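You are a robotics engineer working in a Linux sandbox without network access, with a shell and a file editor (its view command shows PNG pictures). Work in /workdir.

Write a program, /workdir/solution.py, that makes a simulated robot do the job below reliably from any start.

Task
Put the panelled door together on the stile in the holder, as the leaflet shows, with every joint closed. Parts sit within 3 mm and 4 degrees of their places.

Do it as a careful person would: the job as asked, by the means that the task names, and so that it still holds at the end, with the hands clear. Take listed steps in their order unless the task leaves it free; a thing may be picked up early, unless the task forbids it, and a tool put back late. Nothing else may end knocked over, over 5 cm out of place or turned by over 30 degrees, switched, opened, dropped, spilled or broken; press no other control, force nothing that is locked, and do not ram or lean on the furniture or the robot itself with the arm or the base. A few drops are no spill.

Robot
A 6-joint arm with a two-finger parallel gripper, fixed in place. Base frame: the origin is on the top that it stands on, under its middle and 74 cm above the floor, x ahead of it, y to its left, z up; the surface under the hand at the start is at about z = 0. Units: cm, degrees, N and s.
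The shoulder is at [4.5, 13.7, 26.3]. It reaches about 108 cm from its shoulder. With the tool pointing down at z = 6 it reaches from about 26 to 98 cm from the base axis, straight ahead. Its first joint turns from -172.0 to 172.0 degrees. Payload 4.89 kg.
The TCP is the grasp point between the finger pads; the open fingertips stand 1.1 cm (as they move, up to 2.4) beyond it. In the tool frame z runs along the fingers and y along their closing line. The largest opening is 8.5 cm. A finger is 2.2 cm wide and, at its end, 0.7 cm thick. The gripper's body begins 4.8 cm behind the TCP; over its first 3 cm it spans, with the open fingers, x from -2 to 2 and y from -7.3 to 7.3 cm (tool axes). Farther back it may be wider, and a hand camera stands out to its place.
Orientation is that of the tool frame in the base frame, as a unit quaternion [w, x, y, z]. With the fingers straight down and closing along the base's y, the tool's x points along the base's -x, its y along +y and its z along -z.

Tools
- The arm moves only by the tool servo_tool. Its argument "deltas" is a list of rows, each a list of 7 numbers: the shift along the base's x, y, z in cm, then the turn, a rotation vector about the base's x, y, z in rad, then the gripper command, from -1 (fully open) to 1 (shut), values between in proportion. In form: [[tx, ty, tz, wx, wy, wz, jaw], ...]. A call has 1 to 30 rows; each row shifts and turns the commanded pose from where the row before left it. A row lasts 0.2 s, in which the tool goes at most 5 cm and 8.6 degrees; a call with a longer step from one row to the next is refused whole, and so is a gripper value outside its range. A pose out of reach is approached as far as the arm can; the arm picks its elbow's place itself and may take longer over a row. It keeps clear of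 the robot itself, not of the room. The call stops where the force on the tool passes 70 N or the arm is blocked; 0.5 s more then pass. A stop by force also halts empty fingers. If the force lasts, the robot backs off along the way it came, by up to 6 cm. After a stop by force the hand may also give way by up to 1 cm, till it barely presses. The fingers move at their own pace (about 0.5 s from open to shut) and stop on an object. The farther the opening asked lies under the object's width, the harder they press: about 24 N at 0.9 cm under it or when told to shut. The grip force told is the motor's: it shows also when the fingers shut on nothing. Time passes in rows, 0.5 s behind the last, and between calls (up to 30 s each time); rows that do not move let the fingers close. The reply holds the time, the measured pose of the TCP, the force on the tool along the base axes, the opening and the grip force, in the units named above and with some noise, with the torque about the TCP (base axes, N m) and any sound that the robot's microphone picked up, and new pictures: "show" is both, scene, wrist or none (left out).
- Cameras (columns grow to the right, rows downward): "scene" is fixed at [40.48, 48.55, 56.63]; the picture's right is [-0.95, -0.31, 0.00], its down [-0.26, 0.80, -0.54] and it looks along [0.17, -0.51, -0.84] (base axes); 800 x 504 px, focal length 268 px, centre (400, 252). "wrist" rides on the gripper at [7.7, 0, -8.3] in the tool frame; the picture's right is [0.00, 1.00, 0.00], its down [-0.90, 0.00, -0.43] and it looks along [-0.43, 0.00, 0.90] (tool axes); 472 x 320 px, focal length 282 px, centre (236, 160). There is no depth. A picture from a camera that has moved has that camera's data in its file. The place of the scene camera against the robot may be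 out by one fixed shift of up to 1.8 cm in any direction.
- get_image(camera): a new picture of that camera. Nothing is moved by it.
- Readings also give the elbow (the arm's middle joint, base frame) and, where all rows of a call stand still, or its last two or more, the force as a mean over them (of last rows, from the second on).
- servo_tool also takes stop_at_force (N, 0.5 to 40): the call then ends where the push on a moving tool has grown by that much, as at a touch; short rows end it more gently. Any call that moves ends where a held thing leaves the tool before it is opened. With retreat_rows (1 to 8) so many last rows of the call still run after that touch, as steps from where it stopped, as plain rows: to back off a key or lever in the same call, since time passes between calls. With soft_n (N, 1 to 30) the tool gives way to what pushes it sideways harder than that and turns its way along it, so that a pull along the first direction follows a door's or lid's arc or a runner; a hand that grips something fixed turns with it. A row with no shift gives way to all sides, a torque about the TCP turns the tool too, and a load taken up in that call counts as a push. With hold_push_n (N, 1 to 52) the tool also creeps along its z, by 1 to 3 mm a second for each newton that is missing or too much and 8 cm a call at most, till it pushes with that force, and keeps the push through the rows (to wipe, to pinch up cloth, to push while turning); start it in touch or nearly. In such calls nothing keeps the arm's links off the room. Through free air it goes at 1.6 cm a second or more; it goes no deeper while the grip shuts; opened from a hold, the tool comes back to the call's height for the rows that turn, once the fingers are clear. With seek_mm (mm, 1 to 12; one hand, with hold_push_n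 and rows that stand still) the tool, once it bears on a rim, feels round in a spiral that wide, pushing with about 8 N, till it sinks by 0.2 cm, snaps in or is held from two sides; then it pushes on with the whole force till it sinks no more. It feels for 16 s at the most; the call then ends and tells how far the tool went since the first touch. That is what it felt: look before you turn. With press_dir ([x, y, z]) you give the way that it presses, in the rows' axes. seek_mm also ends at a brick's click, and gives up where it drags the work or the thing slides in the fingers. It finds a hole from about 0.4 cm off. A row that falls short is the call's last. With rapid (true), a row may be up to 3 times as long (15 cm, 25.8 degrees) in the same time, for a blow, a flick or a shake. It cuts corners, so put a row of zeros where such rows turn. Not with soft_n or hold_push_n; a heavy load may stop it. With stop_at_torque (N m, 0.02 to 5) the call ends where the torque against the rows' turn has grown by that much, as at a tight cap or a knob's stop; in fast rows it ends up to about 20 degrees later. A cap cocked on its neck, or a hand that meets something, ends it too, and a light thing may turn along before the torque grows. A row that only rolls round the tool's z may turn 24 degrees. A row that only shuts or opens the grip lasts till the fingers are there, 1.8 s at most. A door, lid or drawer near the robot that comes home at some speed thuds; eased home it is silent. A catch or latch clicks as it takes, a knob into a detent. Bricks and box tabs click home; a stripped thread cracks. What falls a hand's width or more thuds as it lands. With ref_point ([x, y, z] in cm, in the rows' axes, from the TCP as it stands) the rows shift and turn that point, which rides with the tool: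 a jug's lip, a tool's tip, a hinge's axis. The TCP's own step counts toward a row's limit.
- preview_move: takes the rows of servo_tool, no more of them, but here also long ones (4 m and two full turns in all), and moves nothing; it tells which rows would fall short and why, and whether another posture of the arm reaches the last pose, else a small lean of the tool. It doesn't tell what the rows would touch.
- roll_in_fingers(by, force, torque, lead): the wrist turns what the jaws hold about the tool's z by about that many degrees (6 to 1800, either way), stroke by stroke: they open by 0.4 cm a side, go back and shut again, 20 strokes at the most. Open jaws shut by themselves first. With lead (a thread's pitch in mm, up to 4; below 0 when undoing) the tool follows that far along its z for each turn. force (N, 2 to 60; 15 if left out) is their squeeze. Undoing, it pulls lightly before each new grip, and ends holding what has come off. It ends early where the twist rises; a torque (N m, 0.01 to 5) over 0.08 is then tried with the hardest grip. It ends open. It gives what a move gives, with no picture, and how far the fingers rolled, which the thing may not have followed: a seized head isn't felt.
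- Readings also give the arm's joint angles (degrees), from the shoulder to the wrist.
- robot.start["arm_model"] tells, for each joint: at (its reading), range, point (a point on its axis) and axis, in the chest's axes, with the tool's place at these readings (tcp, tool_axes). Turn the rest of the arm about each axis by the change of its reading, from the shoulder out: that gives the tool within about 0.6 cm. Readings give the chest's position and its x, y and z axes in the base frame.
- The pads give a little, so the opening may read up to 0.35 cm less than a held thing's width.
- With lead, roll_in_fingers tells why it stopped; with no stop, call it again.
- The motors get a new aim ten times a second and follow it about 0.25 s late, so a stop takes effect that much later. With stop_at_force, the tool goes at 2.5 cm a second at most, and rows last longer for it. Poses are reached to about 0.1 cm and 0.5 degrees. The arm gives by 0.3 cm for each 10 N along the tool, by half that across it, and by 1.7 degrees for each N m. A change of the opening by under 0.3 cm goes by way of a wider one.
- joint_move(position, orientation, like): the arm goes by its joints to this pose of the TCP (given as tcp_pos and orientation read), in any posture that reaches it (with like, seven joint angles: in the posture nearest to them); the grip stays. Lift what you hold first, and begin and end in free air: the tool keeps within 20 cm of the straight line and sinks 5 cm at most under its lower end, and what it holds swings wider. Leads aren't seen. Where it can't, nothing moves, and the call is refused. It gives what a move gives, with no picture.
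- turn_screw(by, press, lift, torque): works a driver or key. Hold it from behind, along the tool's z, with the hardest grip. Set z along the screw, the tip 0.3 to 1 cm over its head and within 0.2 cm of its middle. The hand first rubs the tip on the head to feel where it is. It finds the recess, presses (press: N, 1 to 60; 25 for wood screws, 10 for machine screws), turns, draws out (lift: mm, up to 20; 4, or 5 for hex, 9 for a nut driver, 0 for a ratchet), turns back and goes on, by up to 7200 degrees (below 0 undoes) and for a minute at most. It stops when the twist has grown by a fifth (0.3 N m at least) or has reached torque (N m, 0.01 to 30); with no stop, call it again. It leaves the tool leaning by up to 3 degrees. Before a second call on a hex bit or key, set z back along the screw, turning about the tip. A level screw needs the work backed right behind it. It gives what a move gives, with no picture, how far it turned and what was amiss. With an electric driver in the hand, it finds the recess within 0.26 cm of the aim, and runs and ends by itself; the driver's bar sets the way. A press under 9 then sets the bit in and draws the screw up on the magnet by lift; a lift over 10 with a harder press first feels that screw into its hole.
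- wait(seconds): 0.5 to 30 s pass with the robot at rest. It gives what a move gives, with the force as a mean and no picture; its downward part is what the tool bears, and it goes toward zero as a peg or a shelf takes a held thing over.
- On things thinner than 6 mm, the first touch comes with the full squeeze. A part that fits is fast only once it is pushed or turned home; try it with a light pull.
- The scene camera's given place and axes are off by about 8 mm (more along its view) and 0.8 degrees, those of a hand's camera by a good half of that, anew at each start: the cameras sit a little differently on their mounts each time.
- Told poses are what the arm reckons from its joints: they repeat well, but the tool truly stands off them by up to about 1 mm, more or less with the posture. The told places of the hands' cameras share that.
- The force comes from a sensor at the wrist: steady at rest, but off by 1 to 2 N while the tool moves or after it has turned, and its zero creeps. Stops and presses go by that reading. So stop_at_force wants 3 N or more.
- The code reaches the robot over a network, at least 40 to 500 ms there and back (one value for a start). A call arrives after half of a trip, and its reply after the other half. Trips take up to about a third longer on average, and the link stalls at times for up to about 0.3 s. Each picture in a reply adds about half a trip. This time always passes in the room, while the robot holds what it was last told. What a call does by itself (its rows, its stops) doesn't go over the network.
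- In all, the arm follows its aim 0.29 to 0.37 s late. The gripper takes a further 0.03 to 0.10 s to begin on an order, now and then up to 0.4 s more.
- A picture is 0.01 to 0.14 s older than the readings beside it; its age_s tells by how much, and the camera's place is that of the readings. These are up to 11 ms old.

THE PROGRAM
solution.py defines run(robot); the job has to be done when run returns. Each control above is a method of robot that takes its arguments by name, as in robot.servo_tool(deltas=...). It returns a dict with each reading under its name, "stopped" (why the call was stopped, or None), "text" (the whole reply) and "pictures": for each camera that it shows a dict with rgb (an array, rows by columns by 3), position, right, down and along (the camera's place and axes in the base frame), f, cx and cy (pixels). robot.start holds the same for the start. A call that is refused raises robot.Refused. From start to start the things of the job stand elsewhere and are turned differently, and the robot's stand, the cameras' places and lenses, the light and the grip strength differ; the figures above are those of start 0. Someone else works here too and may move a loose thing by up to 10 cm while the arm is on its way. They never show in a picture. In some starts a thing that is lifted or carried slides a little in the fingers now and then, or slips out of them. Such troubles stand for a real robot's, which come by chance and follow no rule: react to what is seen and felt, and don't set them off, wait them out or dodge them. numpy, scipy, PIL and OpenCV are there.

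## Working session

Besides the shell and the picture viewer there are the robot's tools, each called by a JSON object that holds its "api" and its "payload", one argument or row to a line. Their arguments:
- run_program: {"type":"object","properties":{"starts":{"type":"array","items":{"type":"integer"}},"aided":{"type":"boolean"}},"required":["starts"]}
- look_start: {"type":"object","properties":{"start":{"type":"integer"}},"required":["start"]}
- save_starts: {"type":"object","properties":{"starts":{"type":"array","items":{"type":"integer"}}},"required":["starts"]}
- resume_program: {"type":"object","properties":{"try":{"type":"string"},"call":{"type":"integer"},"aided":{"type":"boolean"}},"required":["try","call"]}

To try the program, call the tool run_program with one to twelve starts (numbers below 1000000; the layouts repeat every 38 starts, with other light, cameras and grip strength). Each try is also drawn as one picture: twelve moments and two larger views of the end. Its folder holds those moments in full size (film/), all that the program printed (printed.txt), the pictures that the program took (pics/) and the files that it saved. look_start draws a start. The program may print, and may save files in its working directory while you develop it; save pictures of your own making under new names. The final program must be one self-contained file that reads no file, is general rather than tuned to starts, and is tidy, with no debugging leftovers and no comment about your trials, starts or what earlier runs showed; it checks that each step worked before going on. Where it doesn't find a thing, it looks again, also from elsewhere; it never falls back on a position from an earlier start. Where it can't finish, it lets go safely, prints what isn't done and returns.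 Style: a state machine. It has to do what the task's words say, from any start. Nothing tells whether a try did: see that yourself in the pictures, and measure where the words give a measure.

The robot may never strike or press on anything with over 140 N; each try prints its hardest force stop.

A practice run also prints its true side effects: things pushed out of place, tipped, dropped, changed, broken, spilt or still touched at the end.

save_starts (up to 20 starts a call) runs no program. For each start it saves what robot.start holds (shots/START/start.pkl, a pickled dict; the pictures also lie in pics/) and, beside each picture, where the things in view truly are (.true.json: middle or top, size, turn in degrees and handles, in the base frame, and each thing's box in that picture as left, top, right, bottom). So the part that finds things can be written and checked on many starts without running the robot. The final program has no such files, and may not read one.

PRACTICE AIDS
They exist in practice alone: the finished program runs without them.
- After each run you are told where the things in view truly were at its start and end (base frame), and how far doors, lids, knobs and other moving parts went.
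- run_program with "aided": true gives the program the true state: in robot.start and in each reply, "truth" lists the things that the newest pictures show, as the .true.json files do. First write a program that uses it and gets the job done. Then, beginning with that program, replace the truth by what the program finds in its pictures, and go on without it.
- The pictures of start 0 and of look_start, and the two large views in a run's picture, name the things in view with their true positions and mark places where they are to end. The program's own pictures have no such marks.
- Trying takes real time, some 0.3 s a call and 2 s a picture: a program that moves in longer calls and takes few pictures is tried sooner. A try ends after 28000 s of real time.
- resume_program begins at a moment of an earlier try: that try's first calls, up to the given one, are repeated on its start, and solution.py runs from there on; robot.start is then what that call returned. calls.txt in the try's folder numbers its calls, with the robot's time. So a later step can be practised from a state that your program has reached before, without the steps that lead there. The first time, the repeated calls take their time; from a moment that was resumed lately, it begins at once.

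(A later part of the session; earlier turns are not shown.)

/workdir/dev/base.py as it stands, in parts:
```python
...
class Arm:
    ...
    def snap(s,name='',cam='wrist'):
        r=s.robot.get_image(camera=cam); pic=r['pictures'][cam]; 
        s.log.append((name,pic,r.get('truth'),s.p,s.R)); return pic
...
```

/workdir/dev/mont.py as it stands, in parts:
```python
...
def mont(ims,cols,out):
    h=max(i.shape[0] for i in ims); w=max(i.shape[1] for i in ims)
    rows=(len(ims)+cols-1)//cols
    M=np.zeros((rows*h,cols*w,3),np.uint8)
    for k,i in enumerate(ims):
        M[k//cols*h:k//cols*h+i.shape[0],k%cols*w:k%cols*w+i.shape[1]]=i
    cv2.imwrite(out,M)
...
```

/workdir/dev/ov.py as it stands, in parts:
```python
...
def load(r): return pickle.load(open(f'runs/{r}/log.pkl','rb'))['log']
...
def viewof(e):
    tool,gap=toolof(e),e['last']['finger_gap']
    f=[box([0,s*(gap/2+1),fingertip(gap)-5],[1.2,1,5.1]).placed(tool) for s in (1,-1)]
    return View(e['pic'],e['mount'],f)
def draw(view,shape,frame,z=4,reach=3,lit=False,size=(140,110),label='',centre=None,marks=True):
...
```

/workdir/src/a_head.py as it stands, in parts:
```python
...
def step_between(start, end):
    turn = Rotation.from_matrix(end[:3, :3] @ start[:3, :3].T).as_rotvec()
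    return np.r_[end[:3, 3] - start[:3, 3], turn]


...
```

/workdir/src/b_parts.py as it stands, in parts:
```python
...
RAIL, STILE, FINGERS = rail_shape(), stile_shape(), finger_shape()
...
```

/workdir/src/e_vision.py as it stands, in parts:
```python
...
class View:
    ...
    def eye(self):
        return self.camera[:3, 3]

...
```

```bash
cd /workdir && cat src/j_join.py dev/rec.py dev/dbg.py dev/x_run.py dev/show.py dev/ov.py dev/mont.py dev/truthutil.py
```

```text
# ---------------------------------------------------------------------------------------------
# Making the joints, by touch
# ---------------------------------------------------------------------------------------------

TENON = 2.0
SLOT_DEPTH = HOLDER_TOP + 2 - SEAT
SLIDE = 2.0  # room left for a part that has slid in the fingers
CREEP, BACK_OFF = 0.12, 4


def to_and_fro(step, count):
    """0, +step, -step, +2 step, -2 step and so on."""
    return [0.0] + [side * step * n for n in range(1, count + 1) for side in (1, -1)]


class Joiner:
    """Brings the held part into its place, the goal."""

    def __init__(self, hand, plan):
        self.hand, self.arm, self.plan, self.goal = hand, hand.arm, plan, plan.goal
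        self.along, self.through = hand.bench.holder[:3, :2].T

    @property
    def height(self):
        return self.arm.tool[2, 3]

    @property
    def beyond(self):
        """The direction through the door in which the fingers point."""
        return np.copysign(1, np.dot(self.hand.tool_for(self.goal)[:3, 2], self.through)) * self.through

    @property
    def outward(self):
        """The direction along the door that leads from its middle to the goal."""
        return np.copysign(1, np.dot(self.goal[:3, 3] - self.hand.bench.holder[:3, 3], self.along)) * self.along

    def hover(self, frame):
        self.hand.go(self.hand.tool_for(shifted(frame, UP)), self.plan.setting)
        self.hand.settle(self.hand.tool_for(frame))
        debug_join(self, "hover", 0)

    def gauge(self, axis, torque, force):
        """A function that gives the upward force and the torque about an axis, as shares of these limits."""
        return lambda: np.array([self.arm.force[2] / force, np.dot(self.arm.torque, axis) / torque])

    def small_steps(self, *ends):
        """Tool poses from here through the ends, between which no point of the part moves far."""
        way, points = [self.arm.aim], self.hand.held.shape.at(self.hand.hold)[0].spheres()[:, :3]
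        for start, end in zip([self.arm.aim, *ends], ends):
            count = 1 + int(np.linalg.norm(apply(end, points) - apply(start, points), axis=1).max() / CREEP)
            way += [stepped(start, step_between(start, end) * (n + 1) / count) for n in range(count)]
        return way

    def advance(self, way, gauge):
        """Goes through tool poses till the load jumps. Returns the index of that pose, or 0 if the way was free."""
        loads = []
        for index, step in enumerate(way):
            self.hand.slide(step, rest=3)
            loads.append(gauge())
            force, torque = loads[-1] - np.mean(loads[-6:-2] or loads[:1], axis=0)
            debug_gauge(self, index, force, torque)
            if force > 1 or abs(torque) > 1:
                return index
        return 0

    def creep(self, shift, gauge):
        """Shifts the part till it bears on something, and goes one step back. Returns whether it met something."""
        way = self.small_steps(shifted(self.arm.aim, shift))
        index = self.advance(way, gauge)
        self.hand.slide(way[index - 1])
        debug_join(self, "crept", index)
        return index > 0

    def feel_in(self, ends, offsets, gauge):
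        """Moves the part on; wherever it bears on something, it backs off and tries the offsets in turn."""
        way, tried = self.small_steps(*ends), 0
        while tried < len(offsets):
            steps = [offsets[tried] @ step for step in way]
            index = self.advance(steps, gauge)
            if not index:
                debug_join(self, "felt in", tried)
                return
            got_further = tried > 0 and index > BACK_OFF + 2
            back = max(index - BACK_OFF, 0) if got_further or not tried else 0
            self.hand.slide(steps[back], rest=1)
            way, tried = (steps[back:], 1) if got_further else (way[back:], tried + 1)
        raise Trouble(f"the {self.hand.held.shape.name} does not find its way in")

    def rub(self, stride, count, dither):
        """Moves on stride by stride under a light push, to and fro against sticking. Returns how far the part dropped."""
        base, top = self.arm.aim, self.height
        for _ in range(count + 3):
            before, caught = self.height, top - self.height > 0.15
            self.arm.aim = base = shifted(base, (self.height - base[2, 3]) * UP)
            rows = [shifted(base, (not caught) * stride * n / 8 + dither * np.sin(n * np.pi / 4)) for n in range(1, 9)]
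            self.hand.check(self.arm.send(rows, hold_push_n=4, press_dir=[0, 0, -1]))
            base = rows[-1]
            if caught and before - self.height < 0.05:
                break
        debug_join(self, "rub", _)
        self.arm.relax()
        return top - self.height

    def seat(self):
        """Pushes the part down as far as it goes, giving way to the joint wherever it binds."""
        for _ in range(6):
            before = self.height
            self.hand.touch(-4 * UP, 9, pace=0.2)
            self.arm.relax()
            if before - self.height < 0.05:
                break
        debug_join(self, "seat", _)

    def first_stile(self):
        """One end goes in first, wiped across the slot till it drops; the rest follows like a scissor blade."""
        hand, foot = self.hand, self.goal[:3, 3] + 17.5 * self.along - 2 * UP
        tilted = shifted(turned(self.goal, self.through, 4.5, foot), 0.6 * self.through - SLIDE * self.along)
        self.hover(shifted(tilted, (SLOT_DEPTH + SLIDE) * UP))
        if not self.creep(-(SLIDE + 1) * UP, self.gauge(self.through, 7, 1.8)):
            raise Trouble("the stile does not meet the holder")
        start = shifted(self.arm.aim, -0.6 * self.through)
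        turns = [self.arm.aim] + [shifted(start, 0.35 * (-1) ** n * (n < 6) * self.through - 0.12 * n * UP) for n in range(7)]
        hand.check(self.arm.send([row for a, b in zip(turns, turns[1:]) for row in between(a, b, 0.1)]))
        hand.shift(-0.5 * UP, pace=CREEP)
        debug_join(self, "wiped", 0)
        if not hand.touch(2 * SLIDE * self.along, 8, pace=0.1):
            raise Trouble("the stile's end does not drop into the holder")
        debug_join(self, "wall", 0)
        hand.slide(turned(shifted(self.arm.aim, 0.08 * self.along), self.through, -4.5, foot + 0.6 * UP), pace=0.06)
        debug_join(self, "level", 0)
        self.seat()
        hand.release()

    def rail(self):
        """The tenon is set on a lip of the stile, rubbed across it into the groove, and along that into the mortise."""
        hand, beyond, inward = self.hand, self.beyond, -self.outward
        self.hover(shifted(self.goal, (TENON + 1.5) * UP + 0.6 * inward + 0.55 * beyond))
        above = self.arm.aim
        for tried in range(3):
            if hand.touch(-2.1 * UP, 3) and self.height > above[2, 3] - 1.85:
                break
            hand.slide(shifted(above, -0.6 * tried * beyond))
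            hand.shift(-0.6 * beyond)
        lip = self.height
        if not 0.4 < self.rub(-0.08 * beyond, 20, 0.25 * inward) < 1.3:
            raise Trouble("the rail does not find the groove")
        self.rub(-0.15 * inward, 7, 0.1 * inward)
        self.seat()
        if lip - self.height < TENON - 0.6:
            raise Trouble("the rail does not find the mortise")
        hand.release()

    def panel(self):
        """The panel passes between the rails' upper tenons and finds their grooves, one corner after the other."""
        hand, arm, outward = self.hand, self.arm, self.outward
        width, slope = 2 * hand.held.shape.boxes[0].half[0], np.cross(UP, outward)
        self.hover(shifted(self.goal, (12 + GROOVE_DEPTH + TENON + SLIDE) * UP))
        gauge = self.gauge(slope, 25, 1.6)
        self.feel_in([shifted(arm.aim, -(SLIDE + 0.5) * UP)], [pose(place=x * outward) for x in to_and_fro(0.25, 7)], gauge)
        inner_corner = self.goal[:3, 3] - width / 2 * outward + 7.5 * UP
        tilted = shifted(turned(arm.aim, slope, np.degrees(0.75 / width), inner_corner), 0.15 * outward)
        upright = shifted(arm.aim, -(TENON + 0.75) * UP)
        offsets = [pose(place=y * self.through) for y in to_and_fro(0.13, 4)]
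        offsets += [turned(np.eye(4), UP, np.degrees(y / width), self.goal[:3, 3]) for y in to_and_fro(0.15, 5)]
        self.feel_in([tilted, shifted(tilted, -(TENON + 0.1) * UP)], offsets, gauge)
        hand.slide(upright, pace=0.1)
        self.seat()
        hand.release(7)

    def closing_stile(self):
        """The groove is hung on the tenons one after the other, as deep as the finger under the stile allows."""
        hand, arm, beyond = self.hand, self.arm, self.beyond
        outward, slope = self.goal[:3, 0], np.cross(UP, self.goal[:3, 0])
        first, middle = apply(self.goal, [(END_MORTISE, 0, 0), (MIDDLE_MORTISE, 0, 0)])
        tilted = turned(shifted(self.goal, TENON * UP + SLIDE * outward), slope, 4.4, first)
        self.hover(shifted(tilted, 0.6 * UP - 0.75 * beyond))
        on_first = self.gauge(unit(np.cross(UP, first - arm.sensor)), 20, 4)
        if not self.creep(-1.1 * UP, on_first):
            hand.shift(0.5 * UP)
        hand.shift(0.25 * UP)
        self.feel_in([shifted(arm.aim, -0.65 * UP)], [pose(place=0.14 * n * beyond) for n in range(13)], on_first)
        on_floor = self.creep(-0.9 * UP, on_first)
        hand.shift(0.15 * UP)
        if not (on_floor and self.creep(-(2 * SLIDE + 0.5) * outward, self.gauge(UP, 18, 4))):
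            raise Trouble("the first tenon is not in the stile's groove")
        twists = [turned(np.eye(4), UP, twist, first) for twist in to_and_fro(0.6, 4)]
        self.feel_in([turned(arm.aim, slope, -2.4, first)], twists, self.gauge(level(first - arm.sensor), 14, 4))
        hand.shift(0.1 * UP)
        twists = [turned(np.eye(4), UP, twist, (first + middle) / 2) for twist in to_and_fro(0.35, 6)]
        self.feel_in([turned(arm.aim, slope, -2, first)], twists, self.gauge(arm.tool[:3, 2], 14, 8))
        hand.held = None
        arm.set_gap(hand.held_gap + 0.5)
        hand.shift(0.2 * UP, rest=4)
        hand.shift(-3.5 * beyond, pace=0.15)
        hand.slide(arm.aim @ pose(place=-3 * UP))

    def press(self, shape, x):
        """Presses on the top of the set part with shut fingertips. Returns how far it stands above its place there."""
        hand, arm = self.hand, self.arm
        top = apply(self.goal, x * EX) + max(part.half[2] for part in shape.boxes) * UP
        tools, leans = [], []
        for lean, ahead in itertools.product(to_and_fro(15, 3), (self.along, -self.along)):
            cos, sin, _ = heading(lean)
            tools.append(pose(axes_from(sin * ahead - cos * UP, ahead), top + 4 * UP) @ pose(place=(1.1 * np.sign(lean), 0, -fingertip(0))))
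            leans.append(abs(lean))
        if arm.jaw < 1:
            arm.open_to(0)
        joints, room = hand.planner().rate_strokes(np.array(tools), [-2 * UP])
        cost = np.where(room < 0, np.inf, np.array(leans) / 4 + travel(arm.joints, joints) / 60 + strain(joints))
        if np.isinf(cost.min()):
            raise Trouble(f"the top of the {shape.name} is out of reach")
        above = tools[cost.argmin()]
        hand.go(above, np.sign(joints[cost.argmin(), 4]))
        hand.settle(above)
        hand.touch(-5.5 * UP, 15, pace=0.2)
        excess = self.height - above[2, 3] + 4
        debug("press", x, excess, leans[cost.argmin()])
        hand.slide(above)
        return excess

    def work_home(self, excess, depth, way):
        """After a press that left the part standing high: grips it from there and rubs it into its joints."""
        hand, arm = self.hand, self.arm
        above = arm.aim
        arm.open_to(4.5)
        hand.shift((excess - depth - 4) * UP, pace=0.3, stop_at_force=6)
        arm.open_to(2.2)
        arm.open_to(0)
        lifted, resting = shifted(arm.aim, 0.3 * UP), self.height
        for shift in to_and_fro(0.1, 3):
            eased_off = shifted(lifted, (0.3 + shift) * way)
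            hand.slide(shifted(arm.aim, (lifted[2, 3] - arm.aim[2, 3]) * UP))
            hand.check(arm.send([shifted(eased_off, 0.2 * np.sin(n * np.pi / 3) * np.cross(UP, way)) for n in range(19)]))
            hand.touch(-0.9 * UP, 4)
            debug("  g probe", shift, resting - self.height)
            if resting - self.height > 0.3:
                break
        self.seat()
        arm.open_to(3.2)
        hand.slide(above, pace=1.0)



import pickle as _pk, time as _time
class _Rec:
    def __init__(s, robot):
        s._r = robot; s.start = robot.start; s.Refused = robot.Refused; s.log = []; s.n = 0; s.tag=''; s.trace=[]; s.job=None; s.truth=robot.start.get('truth'); s.last=robot.start
    def __getattr__(s, name):
        f = getattr(s._r, name)
        def call(**k):
            r = f(**k); s.n += 1; s.truth=r.get('truth'); h=s.job.hand if s.job else None
            for cam, pic in (r.get('pictures') or {}).items():
                s.log.append(dict(n=s.n, tag=s.tag, cam=cam, pic=pic, truth=r.get('truth'), last={a:b for a,b in s.last.items() if a!='pictures'},
                    **(dict(mount=h.mount,hold=h.hold.copy(),held=h.held and h.held.shape.name,holder=h.bench.holder,door=h.bench.door,part=s.job.part and s.job.part.pose.copy()) if h else {})))
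            if 'tcp_pos' in r:
                s.last = {a: b for a, b in r.items() if a not in ('pictures', 'truth')}
                extra=[l.replace('the force on the tool changed by as much as was asked','force').split('; the commanded')[0] for l in r['text'].split('\n') if not l.startswith(('clock','tcp_pos','orientation','wrist_force','moment','finger_gap','gripper_force','joint','elbow','chest','mean force'))]
                tr=''
                if h and h.held and s.truth:
                    T=pose(Rotation.from_quat(np.roll(r["orientation"],-1)).as_matrix(),r["tcp_pos"]); c=(T@h.hold)[:3,3]
                    t=min(s.truth,key=lambda t:np.linalg.norm(c-t['centre'])); tr=f"true-mine(tool)={((t['centre']-c)@T[:3,:3]).round(2).tolist()} y{t['yaw']} t{t['tilt']} z{t['foot_top_z']}"
                s.trace.append(f"{s.n} t={r.get('clock')} {name[:5]} {len(k.get('deltas',[]))} {[b for a,b in k.items() if a not in ('deltas','position','orientation','like')]} p={r['tcp_pos']} F={r.get('wrist_force')} M={r.get('moment')} g={r['finger_gap']}/{r['gripper_force']} {extra or ''} {tr}".replace(', ',','))
                if any('heard' in e or 'left' in e for e in extra): debug('EVENT',extra)
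            else: s.trace.append(f"{s.n} {name} {k}")
            return r
        return call
    def save(s):
        _pk.dump(dict(start=s.start, log=s.log), open('log.pkl', 'wb')); open('trace.txt','w').write('\n'.join(s.trace)+'\n')

_L=[]; _R=[None]
def debug(*a):
    f=lambda v: str(np.round(np.asarray(v,float),2).tolist()).replace(', ',',').replace('-0.0,','0,').replace('0.0,','0,') if isinstance(v,(np.ndarray,float,np.floating)) else v
    _L.append(f"[{_R[0].n if _R[0] else 0}] "+' '.join(str(f(v)) for v in a))
    if _R[0] is None: print(_L[-1])
def _near(hand):
    T=_R[0].truth; c=hand.carried[:3,3]
    return min(T,key=lambda t:np.linalg.norm(c-t['centre'])) if T else None
def debug_truth(hand):
    t=_near(hand)
    if t: debug('  true-mine(tool)',(t['centre']-hand.carried[:3,3])@hand.arm.tool[:3,:3],t['yaw'],t['tilt'])
def debug_join(j,tag,v):
    e=step_between(j.goal,j.hand.carried); R=j.hand.bench.holder[:3,:3]; t=_near(j.hand)
    debug(tag,v,'off',e[:3]@R,np.degrees(e[3:])@R,*(['true',(t['centre']-j.goal[:3,3])@R,t['tilt']] if t else []))
_SNAP={}
def _snap(job):
    b=job.bench; P=lambda p:(p.shape.name,{k:v for k,v in vars(p).items() if k!='shape'})
    return copy.deepcopy(dict(b={k:v for k,v in vars(b).items() if k not in ('loose','fitted')},loose=[P(p) for p in b.loose],fitted={k:P(p) for k,p in b.fitted.items()},mount=job.hand.mount,jaw=job.hand.arm.jaw))
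def _restore(job,d):
    S={s.name:s for s in (RAIL,STILE,LONG_PANEL,SHORT_PANEL)}; P=lambda p:Part(S[p[0]],**p[1]); b=job.bench
    vars(b).update(d['b']); b.loose=[P(p) for p in d['loose']]; b.fitted={k:P(p) for k,p in d['fitted'].items()}; job.hand.mount=d['mount']; job.hand.arm.jaw=d['jaw']
def debug_state(job,state):
    if not job.hand.held: _SNAP[_R[0].n]=_snap(job)
    _R[0].job=job; _R[0].tag=state.__name__+' '+(job.step.name if job.step else ''); 
    debug('==',_R[0].tag,*([job.plan.cost,job.plan.taking,job.plan.setting,(job.plan.goal@job.plan.grasp.pose)[:3,2]@job.bench.holder[:3,:3]] if state.__name__=='take' else []))
def _finish(robot):
    robot.save(); _pk.dump(_SNAP,open('snap.pkl','wb')); open('debug.txt','w').write('\n'.join(_L)+'\n')

_RESUME=None
def _begin(robot):
    robot=_R[0]=_Rec(robot); job=Job(robot); robot.job=job
    if _RESUME:
        import base64; _restore(job,_pk.loads(base64.b64decode(_RESUME))); job.find_holder=job.choose
    return robot,job

def debug_gauge(j,i,f,t):
    R=j.hand.bench.holder[:3,:3]; e=step_between(j.goal,j.hand.carried)
    debug('  g',int(f>1 or abs(t)>1),i,round(f,1),round(t,1),e[:3]@R,np.degrees(e[3:])@R)
def run(robot):
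    robot,job=_begin(robot)
    try: job.run()
    finally: _finish(robot)
import sys,pickle,glob,cv2,numpy as np
sys.path.insert(0,'dev')
from mont import mont
# show.py out cols scale tagprefix runs...
out,cols,sc,tag=sys.argv[1],int(sys.argv[2]),float(sys.argv[3]),sys.argv[4]
ims=[]
for r in sys.argv[5:]:
    for e in pickle.load(open(r+'/log.pkl','rb'))['log']:
        if (tag[:1]=='#' and str(e['n']) in tag[1:].split(',')) or (tag[:1]!='#' and e['tag'].startswith(tag)):
            i=cv2.resize(np.ascontiguousarray(e['pic']['rgb'][...,::-1]),(int(472*sc),int(320*sc)),interpolation=cv2.INTER_CUBIC if sc>1 else cv2.INTER_AREA)
            cv2.putText(i,f"{r.split('start')[-1]} #{e['n']} {e['tag']}",(3,12),0,.4,(0,255,255),1); ims.append(i)
mont(ims,cols,out)
import sys,pickle,glob
sys.path.insert(0,'dev')
exec(''.join(open(f).read() for f in sorted(glob.glob('src/[a-y]_*.py')))+open('dev/dbg.py').read())
from mont import mont
import truthutil as tu
def load(r): return pickle.load(open(f'runs/{r}/log.pkl','rb'))['log']
def toolof(e): return pose(Rotation.from_quat(np.roll(e['last']["orientation"],-1)).as_matrix(),e['last']["tcp_pos"])
def viewof(e):
    tool,gap=toolof(e),e['last']['finger_gap']
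    f=[box([0,s*(gap/2+1),fingertip(gap)-5],[1.2,1,5.1]).placed(tool) for s in (1,-1)]
    return View(e['pic'],e['mount'],f)
def draw(view,shape,frame,z=4,reach=3,lit=False,size=(140,110),label='',centre=None,marks=True):
    m=Match(view,shape,frame,reach,lit=lit)
    c=view.project(frame[:3,3]) if centre is None else np.array(centre); o=c-np.array(size)/2
    M=np.array([[z,0,-z*o[0]],[0,z,-z*o[1]]],float)
    im=cv2.warpAffine(view.rgb[...,::-1].astype(np.uint8),M,(int(size[0]*z),int(size[1]*z)),flags=cv2.INTER_CUBIC)
    if marks:
      for p,q,f in zip(view.project(apply(frame,m.edges['point'])),m.pixels+m.normals*m.offsets[:,None],m.found):
        cv2.circle(im,tuple(((p-o)*z).round().astype(int).tolist()),1,(0,255,0) if f else (0,0,255),-1)
        if f: cv2.circle(im,tuple(((q-o)*z).round().astype(int).tolist()),1,(255,0,0),-1)
    cv2.putText(im,label,(3,12),0,.45,(0,255,255),1)
    return im
import sys,cv2,numpy as np
def mont(ims,cols,out):
    h=max(i.shape[0] for i in ims); w=max(i.shape[1] for i in ims)
    rows=(len(ims)+cols-1)//cols
    M=np.zeros((rows*h,cols*w,3),np.uint8)
    for k,i in enumerate(ims):
        M[k//cols*h:k//cols*h+i.shape[0],k%cols*w:k%cols*w+i.shape[1]]=i
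    cv2.imwrite(out,M)
if __name__=='__main__':
    out=sys.argv[1]; cols=int(sys.argv[2]); sc=float(sys.argv[3])
    ims=[]
    for f in sys.argv[4:]:
        i=cv2.resize(cv2.imread(f),None,fx=sc,fy=sc,interpolation=cv2.INTER_CUBIC if sc>1 else cv2.INTER_AREA)
        cv2.putText(i,f[-32:],(3,12),0,0.4,(0,255,255),1); ims.append(i)
    mont(ims,cols,out)
import json,pickle,numpy as np
def hdir(deg): return np.array([np.cos(np.radians(deg)),np.sin(np.radians(deg)),0])
def things(s):
    a=json.load(open(f'/workdir/shots/{s%38}/pics/000_scene.true.json'))['things']
    return a
def bench(s):
    T=things(s); L=[t for t in T if t['name'].startswith('long')][0]
    U=-hdir(L['yaw']); V=hdir(L['yaw']-90); 
    S=[t for t in T if t['name'].startswith('short')][0]
    c=(np.array(L['centre'])+S['centre'])/2+33*U
    return round(c@U)*U+round(c@V)*V,U,V
```

```bash
cd /workdir && cat runs/032_start3/debug.txt | cut -c1-200 | head -40; echo ----; grep -E 'groove|look at|parts|== take|TROUBLE|EVENT' runs/032_start7/debug.txt | cut -c1-220 | head -40; echo; sed -n 330,348p runs/032_start11/trace.txt | cut -c1-330; tail -12 runs/032_start11/debug.txt | cut -c1-250
```

```text
[0] == find_holder 
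[2] holder None 0.84
[10] calibrated 4 [47.13,-30.09,-0.04] 0.95 0.57 [0.13,1.04,-0.82,0.03,0.01,0.01]
[12] leaflet [71.43,-52.71,-0.04] 0.36
[14] leaflet [-7.58,-49.75,-0.04] 0.34
[16] leaflet [71.71,-52.43,-0.04] 0.62
[16] == survey 
[24] parts ('stile', [51.9, -25.2, 2.0]) ('rail', [74.3, -28.7, 1.0]) ('rail', [80.7, -25.0, 1.0]) ('rail', [92.4, -25.0, 1.0]) ('stile', [43.9, -17.2, 1.0])
[28] panel long panel 0.83 0.81 6
[28] panel short panel 0.8 0.72 6
[28] == choose 
[30] look at stile 0.31 [0.21,0.02,0,0,0,-3.29]
[30] TROUBLE the stile is no longer where it was seen
[30] == recover first stile
[30] == survey first stile
[38] parts ('long panel', [14.3, -34.5, 8.5]) ('short panel', [14.3, -25.4, 8.5]) ('stile', [51.9, -25.2, 2.0]) ('rail', [74.3, -28.7, 1.0]) ('rail', [80.7, -25.0, 1.0]) ('rail', [92.4, -25.0, 1.0]) (
[38] == choose first stile
[40] look at stile 0.11 [0.18,-0.07,0,0,0,-5.97]
[40] TROUBLE the stile is no longer where it was seen
[40] == recover first stile
[40] == survey first stile
[48] parts ('long panel', [14.3, -34.5, 8.5]) ('short panel', [14.3, -25.4, 8.5]) ('stile', [51.9, -25.2, 2.0]) ('rail', [74.3, -28.7, 1.0]) ('rail', [80.7, -25.0, 1.0]) ('rail', [92.4, -25.0, 1.0]) (
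[48] == choose first stile
[50] look at stile 0.11 [0.17,-0.03,0,0,0,-6.54]
[50] TROUBLE the stile is no longer where it was seen
[50] == recover first stile
[50] == survey first stile
[58] parts ('long panel', [14.3, -34.5, 8.5]) ('short panel', [14.3, -25.4, 8.5]) ('stile', [51.9, -25.2, 2.0]) ('rail', [74.3, -28.7, 1.0]) ('rail', [80.7, -25.0, 1.0]) ('rail', [92.4, -25.0, 1.0]) (
[58] == choose first stile
[60] look at stile 0.11 [0.2,-0.02,0,0,0,-6.09]
[60] TROUBLE the stile is no longer where it was seen
----
[20] parts ('stile', [39.0, 43.0, 1.8]) ('rail', [27.0, 65.9, 0.8]) ('rail', [29.8, 72.5, 0.8]) ('rail', [23.8, 85.1, 0.8]) ('stile', [17.2, 37.2, 0.8])
[30] look at stile 0.75 [0.1,0.08,0,0,0,0.03]
[30] groove [39.13,43.06,1.81] 25 0.84
[32] look at stile 0.75 [-0.01,0,0,0,0,-0.02]
[32] == take first stile 0.72 1.0 1.0 [0,0,-1.0]
[100] look at stile 0.52 [-0.02,-0.03,0,0,0,0.05]
[102] look at rail 0.59 [0.01,-0.13,0,0,0,-0.03]
[102] groove [27.0,65.75,0.81] 25 0.61
[104] look at rail 0.68 [0.03,0.05,0,0,0,-2.67]
[104] groove [29.83,72.59,0.81] 25 0.2
[106] look at rail 0.93 [-0.05,0.16,0,0,0,0.07]
[106] groove [23.76,85.26,0.81] 25 0.81
[108] look at rail 0.96 [-0.04,0.06,0,0,0,-0.12]
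[108] groove [26.95,65.81,0.81] 25 0.09
[108] == take middle rail 1.49 1.0 1.0 [0,0.71,-0.71]
[150] == take end rail by the short panel 4.87 1.0 1.0 [0,0.71,-0.71]
[193] == take end rail by the long panel 0.93 1.0 1.0 [0,-0.71,-0.71]
[240] == take long panel 1.21 1.0 1.0 [0,0,-1.0]
[410] TROUBLE the long panel does not find its way in
[429] parts ('short panel', [25.5, 8.9, 8.4]) ('long panel', [34.5, 8.9, 8.4]) ('stile', [17.2, 37.2, 0.8])
[433] == take long panel 1.21 1.0 1.0 [0,0,-1.0]
[596] TROUBLE the long panel does not find its way in
[615] parts ('short panel', [25.4, 8.9, 8.4]) ('long panel', [34.5, 9.0, 8.4]) ('stile', [17.2, 37.2, 0.8])
[623] == take long panel 1.21 1.0 1.0 [0,0,-1.0]
[777] TROUBLE the long panel does not find its way in
[796] parts ('short panel', [25.4, 8.9, 8.4]) ('long panel', [34.5, 8.9, 8.4]) ('stile', [17.2, 37.2, 0.8])
[800] == take long panel 1.21 1.0 1.0 [0,0,-1.0]
[973] TROUBLE the long panel does not find its way in

330 t=717.7 servo 4 [] p=[25.25,53.03,24.2] F=[0.3,-0.1,0.0] M=[0.02,0.05,0.02] g=8.53/0.0  
331 t=722.6 servo 20 [] p=[29.79,13.5,31.0] F=[2.0,1.1,0.8] M=[-0.11,0.36,-0.08] g=8.53/0.1  
332 get_image {'camera': 'wrist'}
333 t=726.0 servo 12 [] p=[33.13,15.6,30.35] F=[2.1,1.6,1.5] M=[-0.07,0.38,-0.22] g=8.53/0.1  
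334 get_image {'camera': 'wrist'}
335 t=733.4 servo 30 [] p=[31.04,34.21,27.59] F=[-0.9,-0.5,0.0] M=[0.08,-0.05,-0.06] g=8.53/0.2  
336 t=736.0 servo 11 [] p=[21.53,15.12,19.94] F=[-0.2,0.5,0.9] M=[-0.08,-0.03,0.01] g=8.53/0.1 ["out of reach,approached as far as the arm can: row 9 (row 9: the arm would meet the robot's body; short by 0.4 cm and 1.0 degrees)"] 
337 t=738.0 servo 4 [] p=[21.51,15.12,19.94] F=[0.5,0.5,0.8] M=[-0.08,0.08,0.01] g=3.0/0.1  
338 t=739.3 servo 2 [] p=[21.5,15.14,18.48] F=[-0.2,0.0,0.6] M=[0.0,-0.03,0.02] g=3.0/0.0  
339 t=741.1 servo 4 [] p=[21.5,15.14,18.47] F=[0.0,-0.2,0.4] M=[0.02,-0.01,0.02] g=4.0/0.2  
340 t=742.9 servo 5 [] p=[21.5,15.14,24.45] F=[-0.2,0.6,0.4] M=[-0.09,-0.01,0.0] g=4.0/0.0  
341 t=744.8 servo 4 [] p=[21.51,15.14,24.45] F=[0.1,-0.2,0.6] M=[0.03,0.03,-0.01] g=8.53/0.2  
342 t=750.1 servo 30 [] p=[14.21,48.26,42.88] F=[0.6,1.0,-0.5] M=[0.18,0.13,0.06] g=8.53/0.0 ["out of reach,approached as far as the arm can: row 22 (row 22: the arm can't take that pose from this posture; short by 0.6 cm and 2.0 degrees)"] 
343 t=755.5 servo 22 [] p=[33.63,53.0,41.35] F=[2.6,2.9,-0.8] M=[-0.25,0.62,-0.02] g=8.53/0.0  
[334] panel short panel 0.67 1.0 6
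[334] == take short panel 8.21 -1.0 1.0 [0,0,-1.0]
[338] TROUBLE the arm does not reach its pose
[338] == recover short panel
[340] == survey short panel
[343] TROUBLE the arm took another posture
[343] == recover short panel
[343] == survey short panel
[343] TROUBLE a move was refused: row 1 steps farther than a row can; nothing moved
[343] == recover short panel
[343] == survey short panel
[343] TROUBLE a move was refused: row 1 steps farther than a row can; nothing moved
```

```bash
cd /workdir && python3 dev/show.py view/a.png 3 0.9 'choose' runs/032_start3 && python3 dev/show.py view/b.png 3 0.9 'choose' runs/032_start7 && python3 - <<'E'
import cv2
a=cv2.imread('view/b.png'); print(a.shape); cv2.imwrite('view/b.png',a[:288*3])
E
```

```text
(1728, 1272, 3)
```

View /workdir/view/a.png

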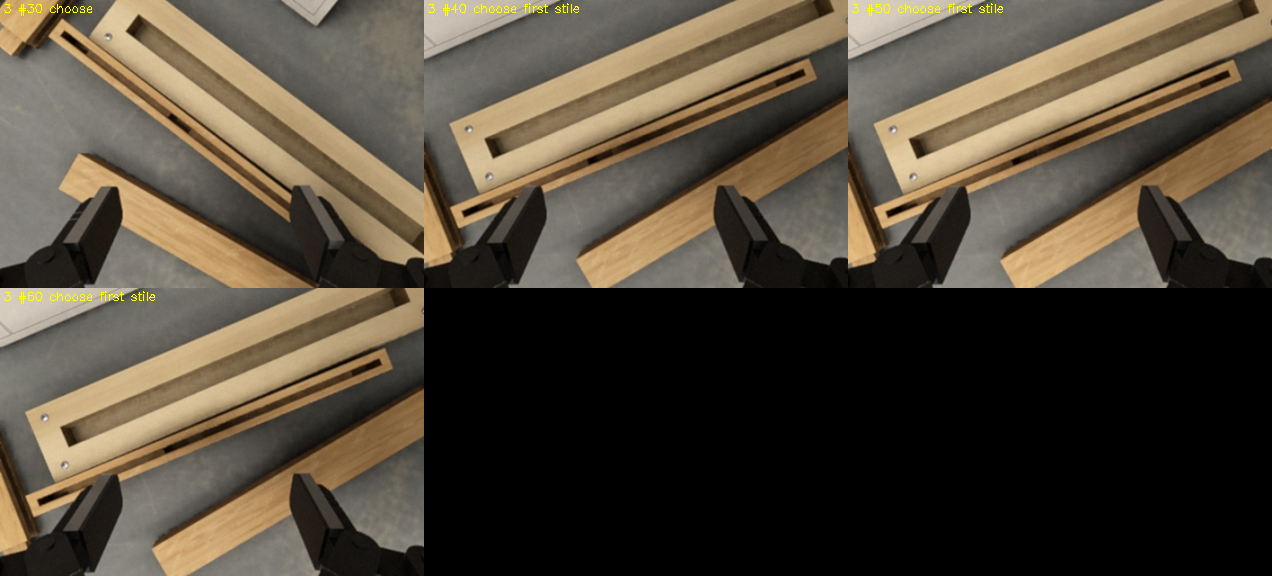

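View /workdir/view/b.png

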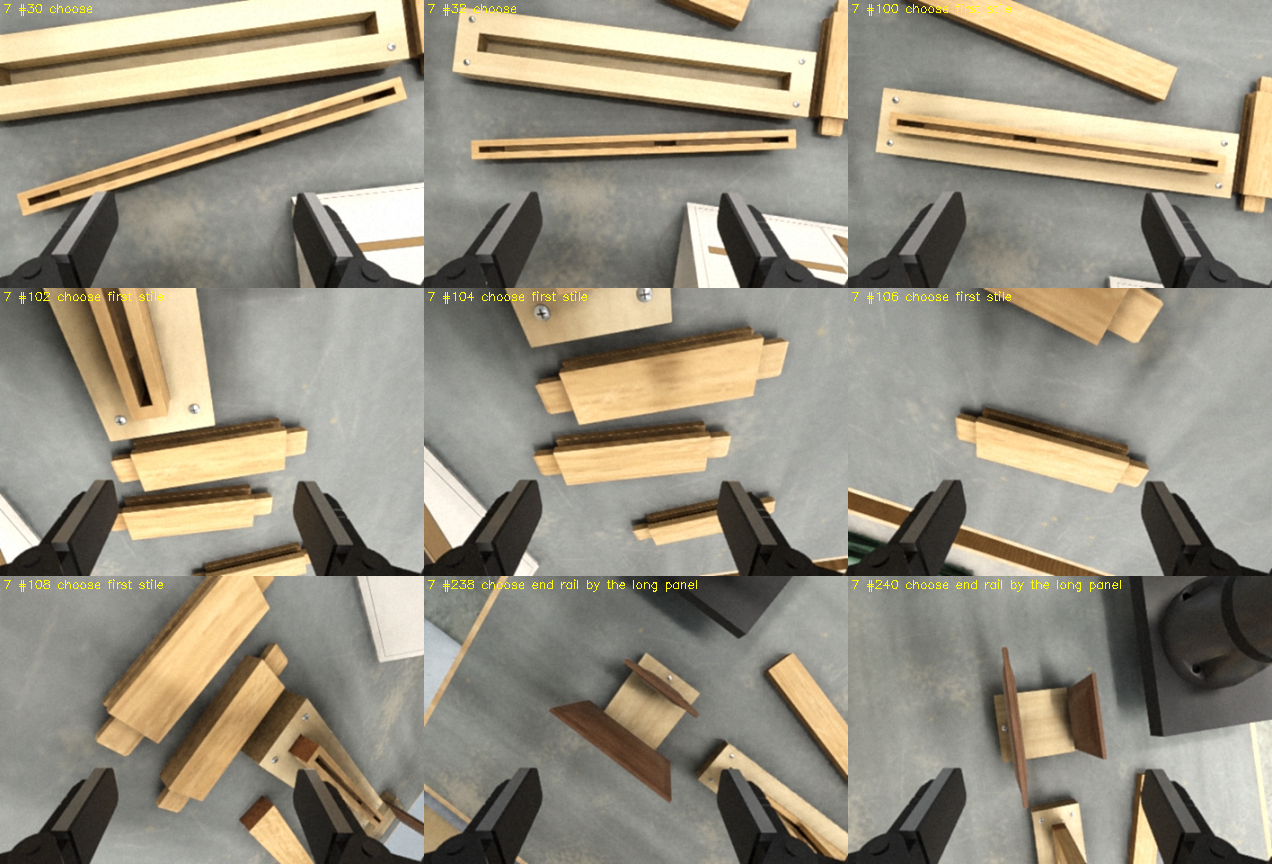

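```bash
cd /workdir && cat > /tmp/t.py <<'E'
exec(open('dev/ov.py').read())
L=load('032_start7'); S=pickle.load(open('runs/032_start7/snap.pkl','rb'))
print(sorted(S)[:12])
sn=S[sorted(S)[2]]
for p in sn['loose']: print(p[0],p[1]['pose'][:3,3].round(2), np.degrees(np.arctan2(p[1]['pose'][1,2],p[1]['pose'][0,2])).round(1))
e=[e for e in L if e['n']==104][0]
for t in e['truth']: print(t['name'],t['centre'],t['yaw'])
print(e['holder'][:3,3], step_between(np.eye(4),e['mount']).round(3))
ims=[]
for n in (102,104):
    e=[e for e in L if e['n']==n][0]; v=viewof(e)
    for p in sn['loose']:
        if p[0]=='rail' and p[1]['pose'][1,3]<80:
            ims.append(draw(v,RAIL,p[1]['pose'],z=2,reach=4,lit=True,size=(300,130)))
mont(ims,2,'view/a.png')
E
python3 /tmp/t.py; head -8 runs/032_start7/debug.txt | cut -c1-200; grep calibrated runs/032*/debug.txt | cut -c1-150
```

```text
[0, 12, 28, 32, 78, 97, 108, 143, 150, 186, 193, 228]
stile [39.02 42.98  1.81] 0.0
rail [26.99 65.89  0.81] 0.2
rail [29.8  72.55  0.81] 176.0
rail [23.81 85.09  0.81] 7.4
stile [17.19 37.16  0.81] -14.4
long panel [34.5   8.93  8.36] 0.0
short panel [25.47  8.92  8.36] 0.0
door stile [17.2, 37.2, 1.0] -105.0
end rail [27.1, 66.1, 1.0] -90.0
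end rail [23.9, 85.2, 1.0] -83.0
twin-grooved rail [29.9, 72.8, 1.0] -94.0
long walnut panel [34.5, 9.0, 8.6] -90.0
short walnut panel [25.5, 9.0, 8.6] -90.0
door stile [30.0, 42.0, 3.2] -90.0
leaflet [55.4, 71.1, 13.3] -91.0
[30.01114973 41.87225735 -0.18679511] [ 0.375  0.059 -0.132  0.003 -0.004 -0.009]
[0] == find_holder 
[2] holder None 0.97
[10] calibrated 4 [30.01,41.87,-0.19] 1.0 0.58 [0.38,0.06,-0.13,0,0,-0.01]
[12] leaflet [56.34,70.54,-0.19] 0.9
[12] == survey 
[20] parts ('stile', [39.0, 43.0, 1.8]) ('rail', [27.0, 65.9, 0.8]) ('rail', [29.8, 72.5, 0.8]) ('rail', [23.8, 85.1, 0.8]) ('stile', [17.2, 37.2, 0.8])
[24] panel long panel 0.69 0.86 6
[24] panel short panel 0.58 0.35 6
runs/032_start10/debug.txt:[10] calibrated 4 [47.13,-30.02,-0.01] 0.68 1.0 [-0.02,0.68,0.47,0.01,0,0.0]
runs/032_start11/debug.txt:[10] calibrated 4 [25.13,47.08,-0.06] 0.99 0.58 [0.19,0.18,0.25,0,0,0.01]
runs/032_start12/debug.txt:[10] calibrated 4 [47.26,12.03,-0.06] 1.0 0.54 [0.2,0.44,0.05,0.01,0,-0.01]
runs/032_start13/debug.txt:[10] calibrated 4 [29.96,36.94,-0.05] 0.65 0.99 [0.27,0.27,0.28,0,0,-0.0]
runs/032_start14/debug.txt:[10] calibrated 4 [47.11,-30.09,-0.04] 1.0 0.66 [-0.56,-0.2,-0.92,0,0,0.0]
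runs/032_start2/debug.txt:[14] calibrated 5 [47.05,-30.06,-0.11] 0.6 1.0 [-0.19,0.21,0.38,-0.01,0,0.01]
runs/032_start3/debug.txt:[10] calibrated 4 [47.13,-30.09,-0.04] 0.95 0.57 [0.13,1.04,-0.82,0.03,0.01,0.01]
runs/032_start4/debug.txt:[10] calibrated 4 [47.29,12.16,-0.03] 0.7 1.0 [-0.01,-0.06,-0.73,0,0,0.0]
runs/032_start5/debug.txt:[10] calibrated 4 [47.48,12.1,-0.01] 0.62 1.0 [0.15,-0.12,0.3,0.01,0.01,0.01]
runs/032_start6/debug.txt:[10] calibrated 4 [29.86,36.94,-0.11] 0.63 1.0 [0.34,0.26,-0.54,0,0,-0.0]
runs/032_start7/debug.txt:[10] calibrated 4 [30.01,41.87,-0.19] 1.0 0.58 [0.38,0.06,-0.13,0,0,-0.01]
runs/032_start8/debug.txt:[10] calibrated 4 [47.37,11.96,-0.11] 0.98 0.57 [-0.18,-0.14,0.58,0,-0.01,0.0]
```

View /workdir/view/a.png

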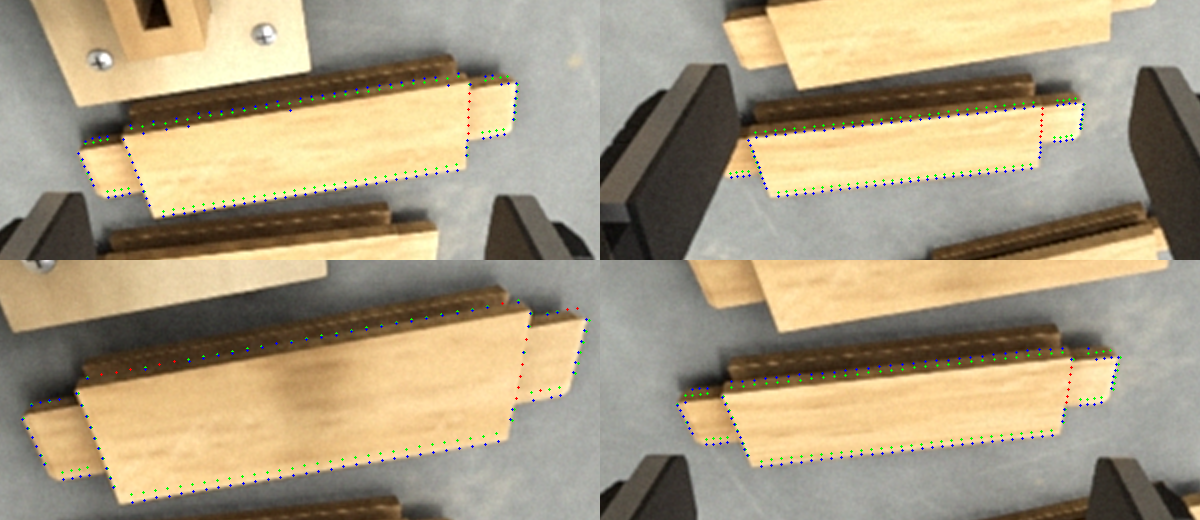

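```bash
cd /workdir && tail -22 runs/032_start8/debug.txt | cut -c1-170; grep -n -B2 -A1 'left' runs/032_start8/trace.txt runs/032_start12/trace.txt | cut -c1-330 | tail -10; cat > /tmp/t.py <<'E'
exec(open('dev/ov.py').read())
ims=[]
for r in ('032_start8','032_start12'):
    L=load(r); print([e['n'] for e in L[-18:]])
    for t in L[-1]['truth']: print(t)
    for e in L[-6:-3]: ims.append(np.ascontiguousarray(e['pic']['rgb'][...,::-1]))
mont(ims,3,'view/a.png')
E
python3 /tmp/t.py | cut -c1-260 | grep -vE "rail'"
```

```text
[378] TROUBLE the short panel slipped out of the fingers
[378] == recover short panel
[380] == survey short panel
[390] parts ('stile', [34.9, 15.9, 0.9])
[390] == choose short panel
[394] panel short panel -0.35 0.36 6
[398] panel short panel -0.42 0.14 6
[398] TROUBLE the short panel was not found
[398] == recover short panel
[398] == survey short panel
[406] parts ('stile', [34.9, 15.9, 0.9])
[406] == choose short panel
[410] panel short panel -0.35 0.17 6
[414] panel short panel -0.41 0.14 6
[414] TROUBLE the short panel was not found
[414] == recover short panel
[414] == survey short panel
[422] parts ('stile', [34.9, 15.9, 0.9])
[422] == choose short panel
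[426] panel short panel -0.35 0.22 6
[430] panel short panel -0.39 0.1 6
[430] TROUBLE the short panel was not found
runs/032_start8/trace.txt-376-376 t=835.3 servo 5 [] p=[21.03,-7.9,14.74] F=[-0.5,0.3,-1.0] M=[-0.03,-0.08,-0.01] g=1.4/35.5  true-mine(tool)=[-0.2,0.05,0.94] y-135.0 t0 z[2.7,16.2]
runs/032_start8/trace.txt-377-377 t=836.9 servo 4 [] p=[21.1,-7.91,20.25] F=[0.1,0.2,-1.4] M=[-0.04,0.01,-0.01] g=1.4/36.1  true-mine(tool)=[-0.23,0.03,0.94] y-135.0 t0 z[8.2,21.7]
runs/032_start8/trace.txt:378:378 t=841.6 servo 30 [] p=[52.38,1.93,34.31] F=[-0.1,0.6,-0.3] M=[-0.09,-0.04,-0.16] g=0.0/26.7 ['heard: thud','stopped in row 20: the held thing left the tool'] true-mine(tool)=[-0.27,25.4,-5.22] y44.0 t0 z[3.2,19.2]
runs/032_start8/trace.txt-379-379 t=843.5 servo 4 [] p=[52.39,1.89,34.26] F=[0.0,1.4,-0.3] M=[-0.08,-0.05,-0.24] g=0.99/0.1  
--
runs/032_start12/trace.txt-352-352 t=781.3 servo 5 [] p=[20.96,-7.7,14.88] F=[0.2,0.7,-1.7] M=[-0.1,0.04,-0.01] g=1.39/28.0  true-mine(tool)=[0.03,-0.06,0.02] y-135.0 t0 z[3.8,17.3]
runs/032_start12/trace.txt-353-353 t=783.0 servo 4 [] p=[20.98,-7.66,20.4] F=[-0.5,-0.5,-1.7] M=[0.07,-0.05,-0.02] g=1.39/27.8  true-mine(tool)=[0.02,0.01,-0.06] y-135.0 t0 z[9.3,22.8]
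runs/032_start12/trace.txt:354:354 t=787.6 servo 30 [] p=[52.1,1.59,33.71] F=[-2.1,5.4,-6.7] M=[0.02,-1.0,-0.8] g=0.0/22.7 ['heard: thud,thud','stopped in row 20: the held thing left the tool'] true-mine(tool)=[0.02,24.94,-4.62] y45.0 t0 z[3.2,19.2]
runs/032_start12/trace.txt-355-355 t=789.5 servo 4 [] p=[52.1,1.46,33.59] F=[-2.0,5.7,-6.1] M=[-0.01,-0.94,-0.8] g=0.99/0.0  
[396, 398, 400, 402, 404, 406, 408, 410, 412, 414, 416, 418, 420, 422, 424, 426, 428, 430]
{'name': 'door stile', 'centre': [34.9, 15.9, 1.0], 'size': [35.0, 2.0, 4.0], 'yaw': -121.0, 'tilt': 90, 'foot_top_z': [0.0, 2.0]}
{'name': 'long walnut panel', 'centre': [51.7, 16.2, 11.2], 'size': [16.4, 1.4, 13.5], 'yaw': -135.0, 'tilt': 0, 'foot_top_z': [4.4, 17.9]}
{'name': 'short walnut panel', 'centre': [50.2, -2.8, 0.7], 'size': [9.4, 1.4, 13.5], 'yaw': -68.0, 'tilt': 90, 'foot_top_z': [0.0, 1.4]}
{'name': 'door stile', 'centre': [47.4, 12.0, 3.2], 'size': [35.0, 2.0, 4.0], 'yaw': -135.0, 'tilt': 0, 'foot_top_z': [1.2, 5.2]}
[373, 375, 377, 379, 381, 383, 385, 387, 389, 391, 393, 395, 397, 399, 401, 403, 405, 407]
{'name': 'door stile', 'centre': [43.7, 20.1, 1.0], 'size': [35.0, 2.0, 4.0], 'yaw': -134.0, 'tilt': 90, 'foot_top_z': [0.0, 2.0]}
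{'name': 'long walnut panel', 'centre': [51.5, 16.2, 11.2], 'size': [16.4, 1.4, 13.5], 'yaw': -135.0, 'tilt': 0, 'foot_top_z': [4.4, 17.9]}
{'name': 'short walnut panel', 'centre': [51.4, -7.9, 0.7], 'size': [9.4, 1.4, 13.5], 'yaw': -57.0, 'tilt': 90, 'foot_top_z': [0.0, 1.4]}
{'name': 'door stile', 'centre': [47.4, 12.0, 3.2], 'size': [35.0, 2.0, 4.0], 'yaw': -135.0, 'tilt': 0, 'foot_top_z': [1.2, 5.2]}
```

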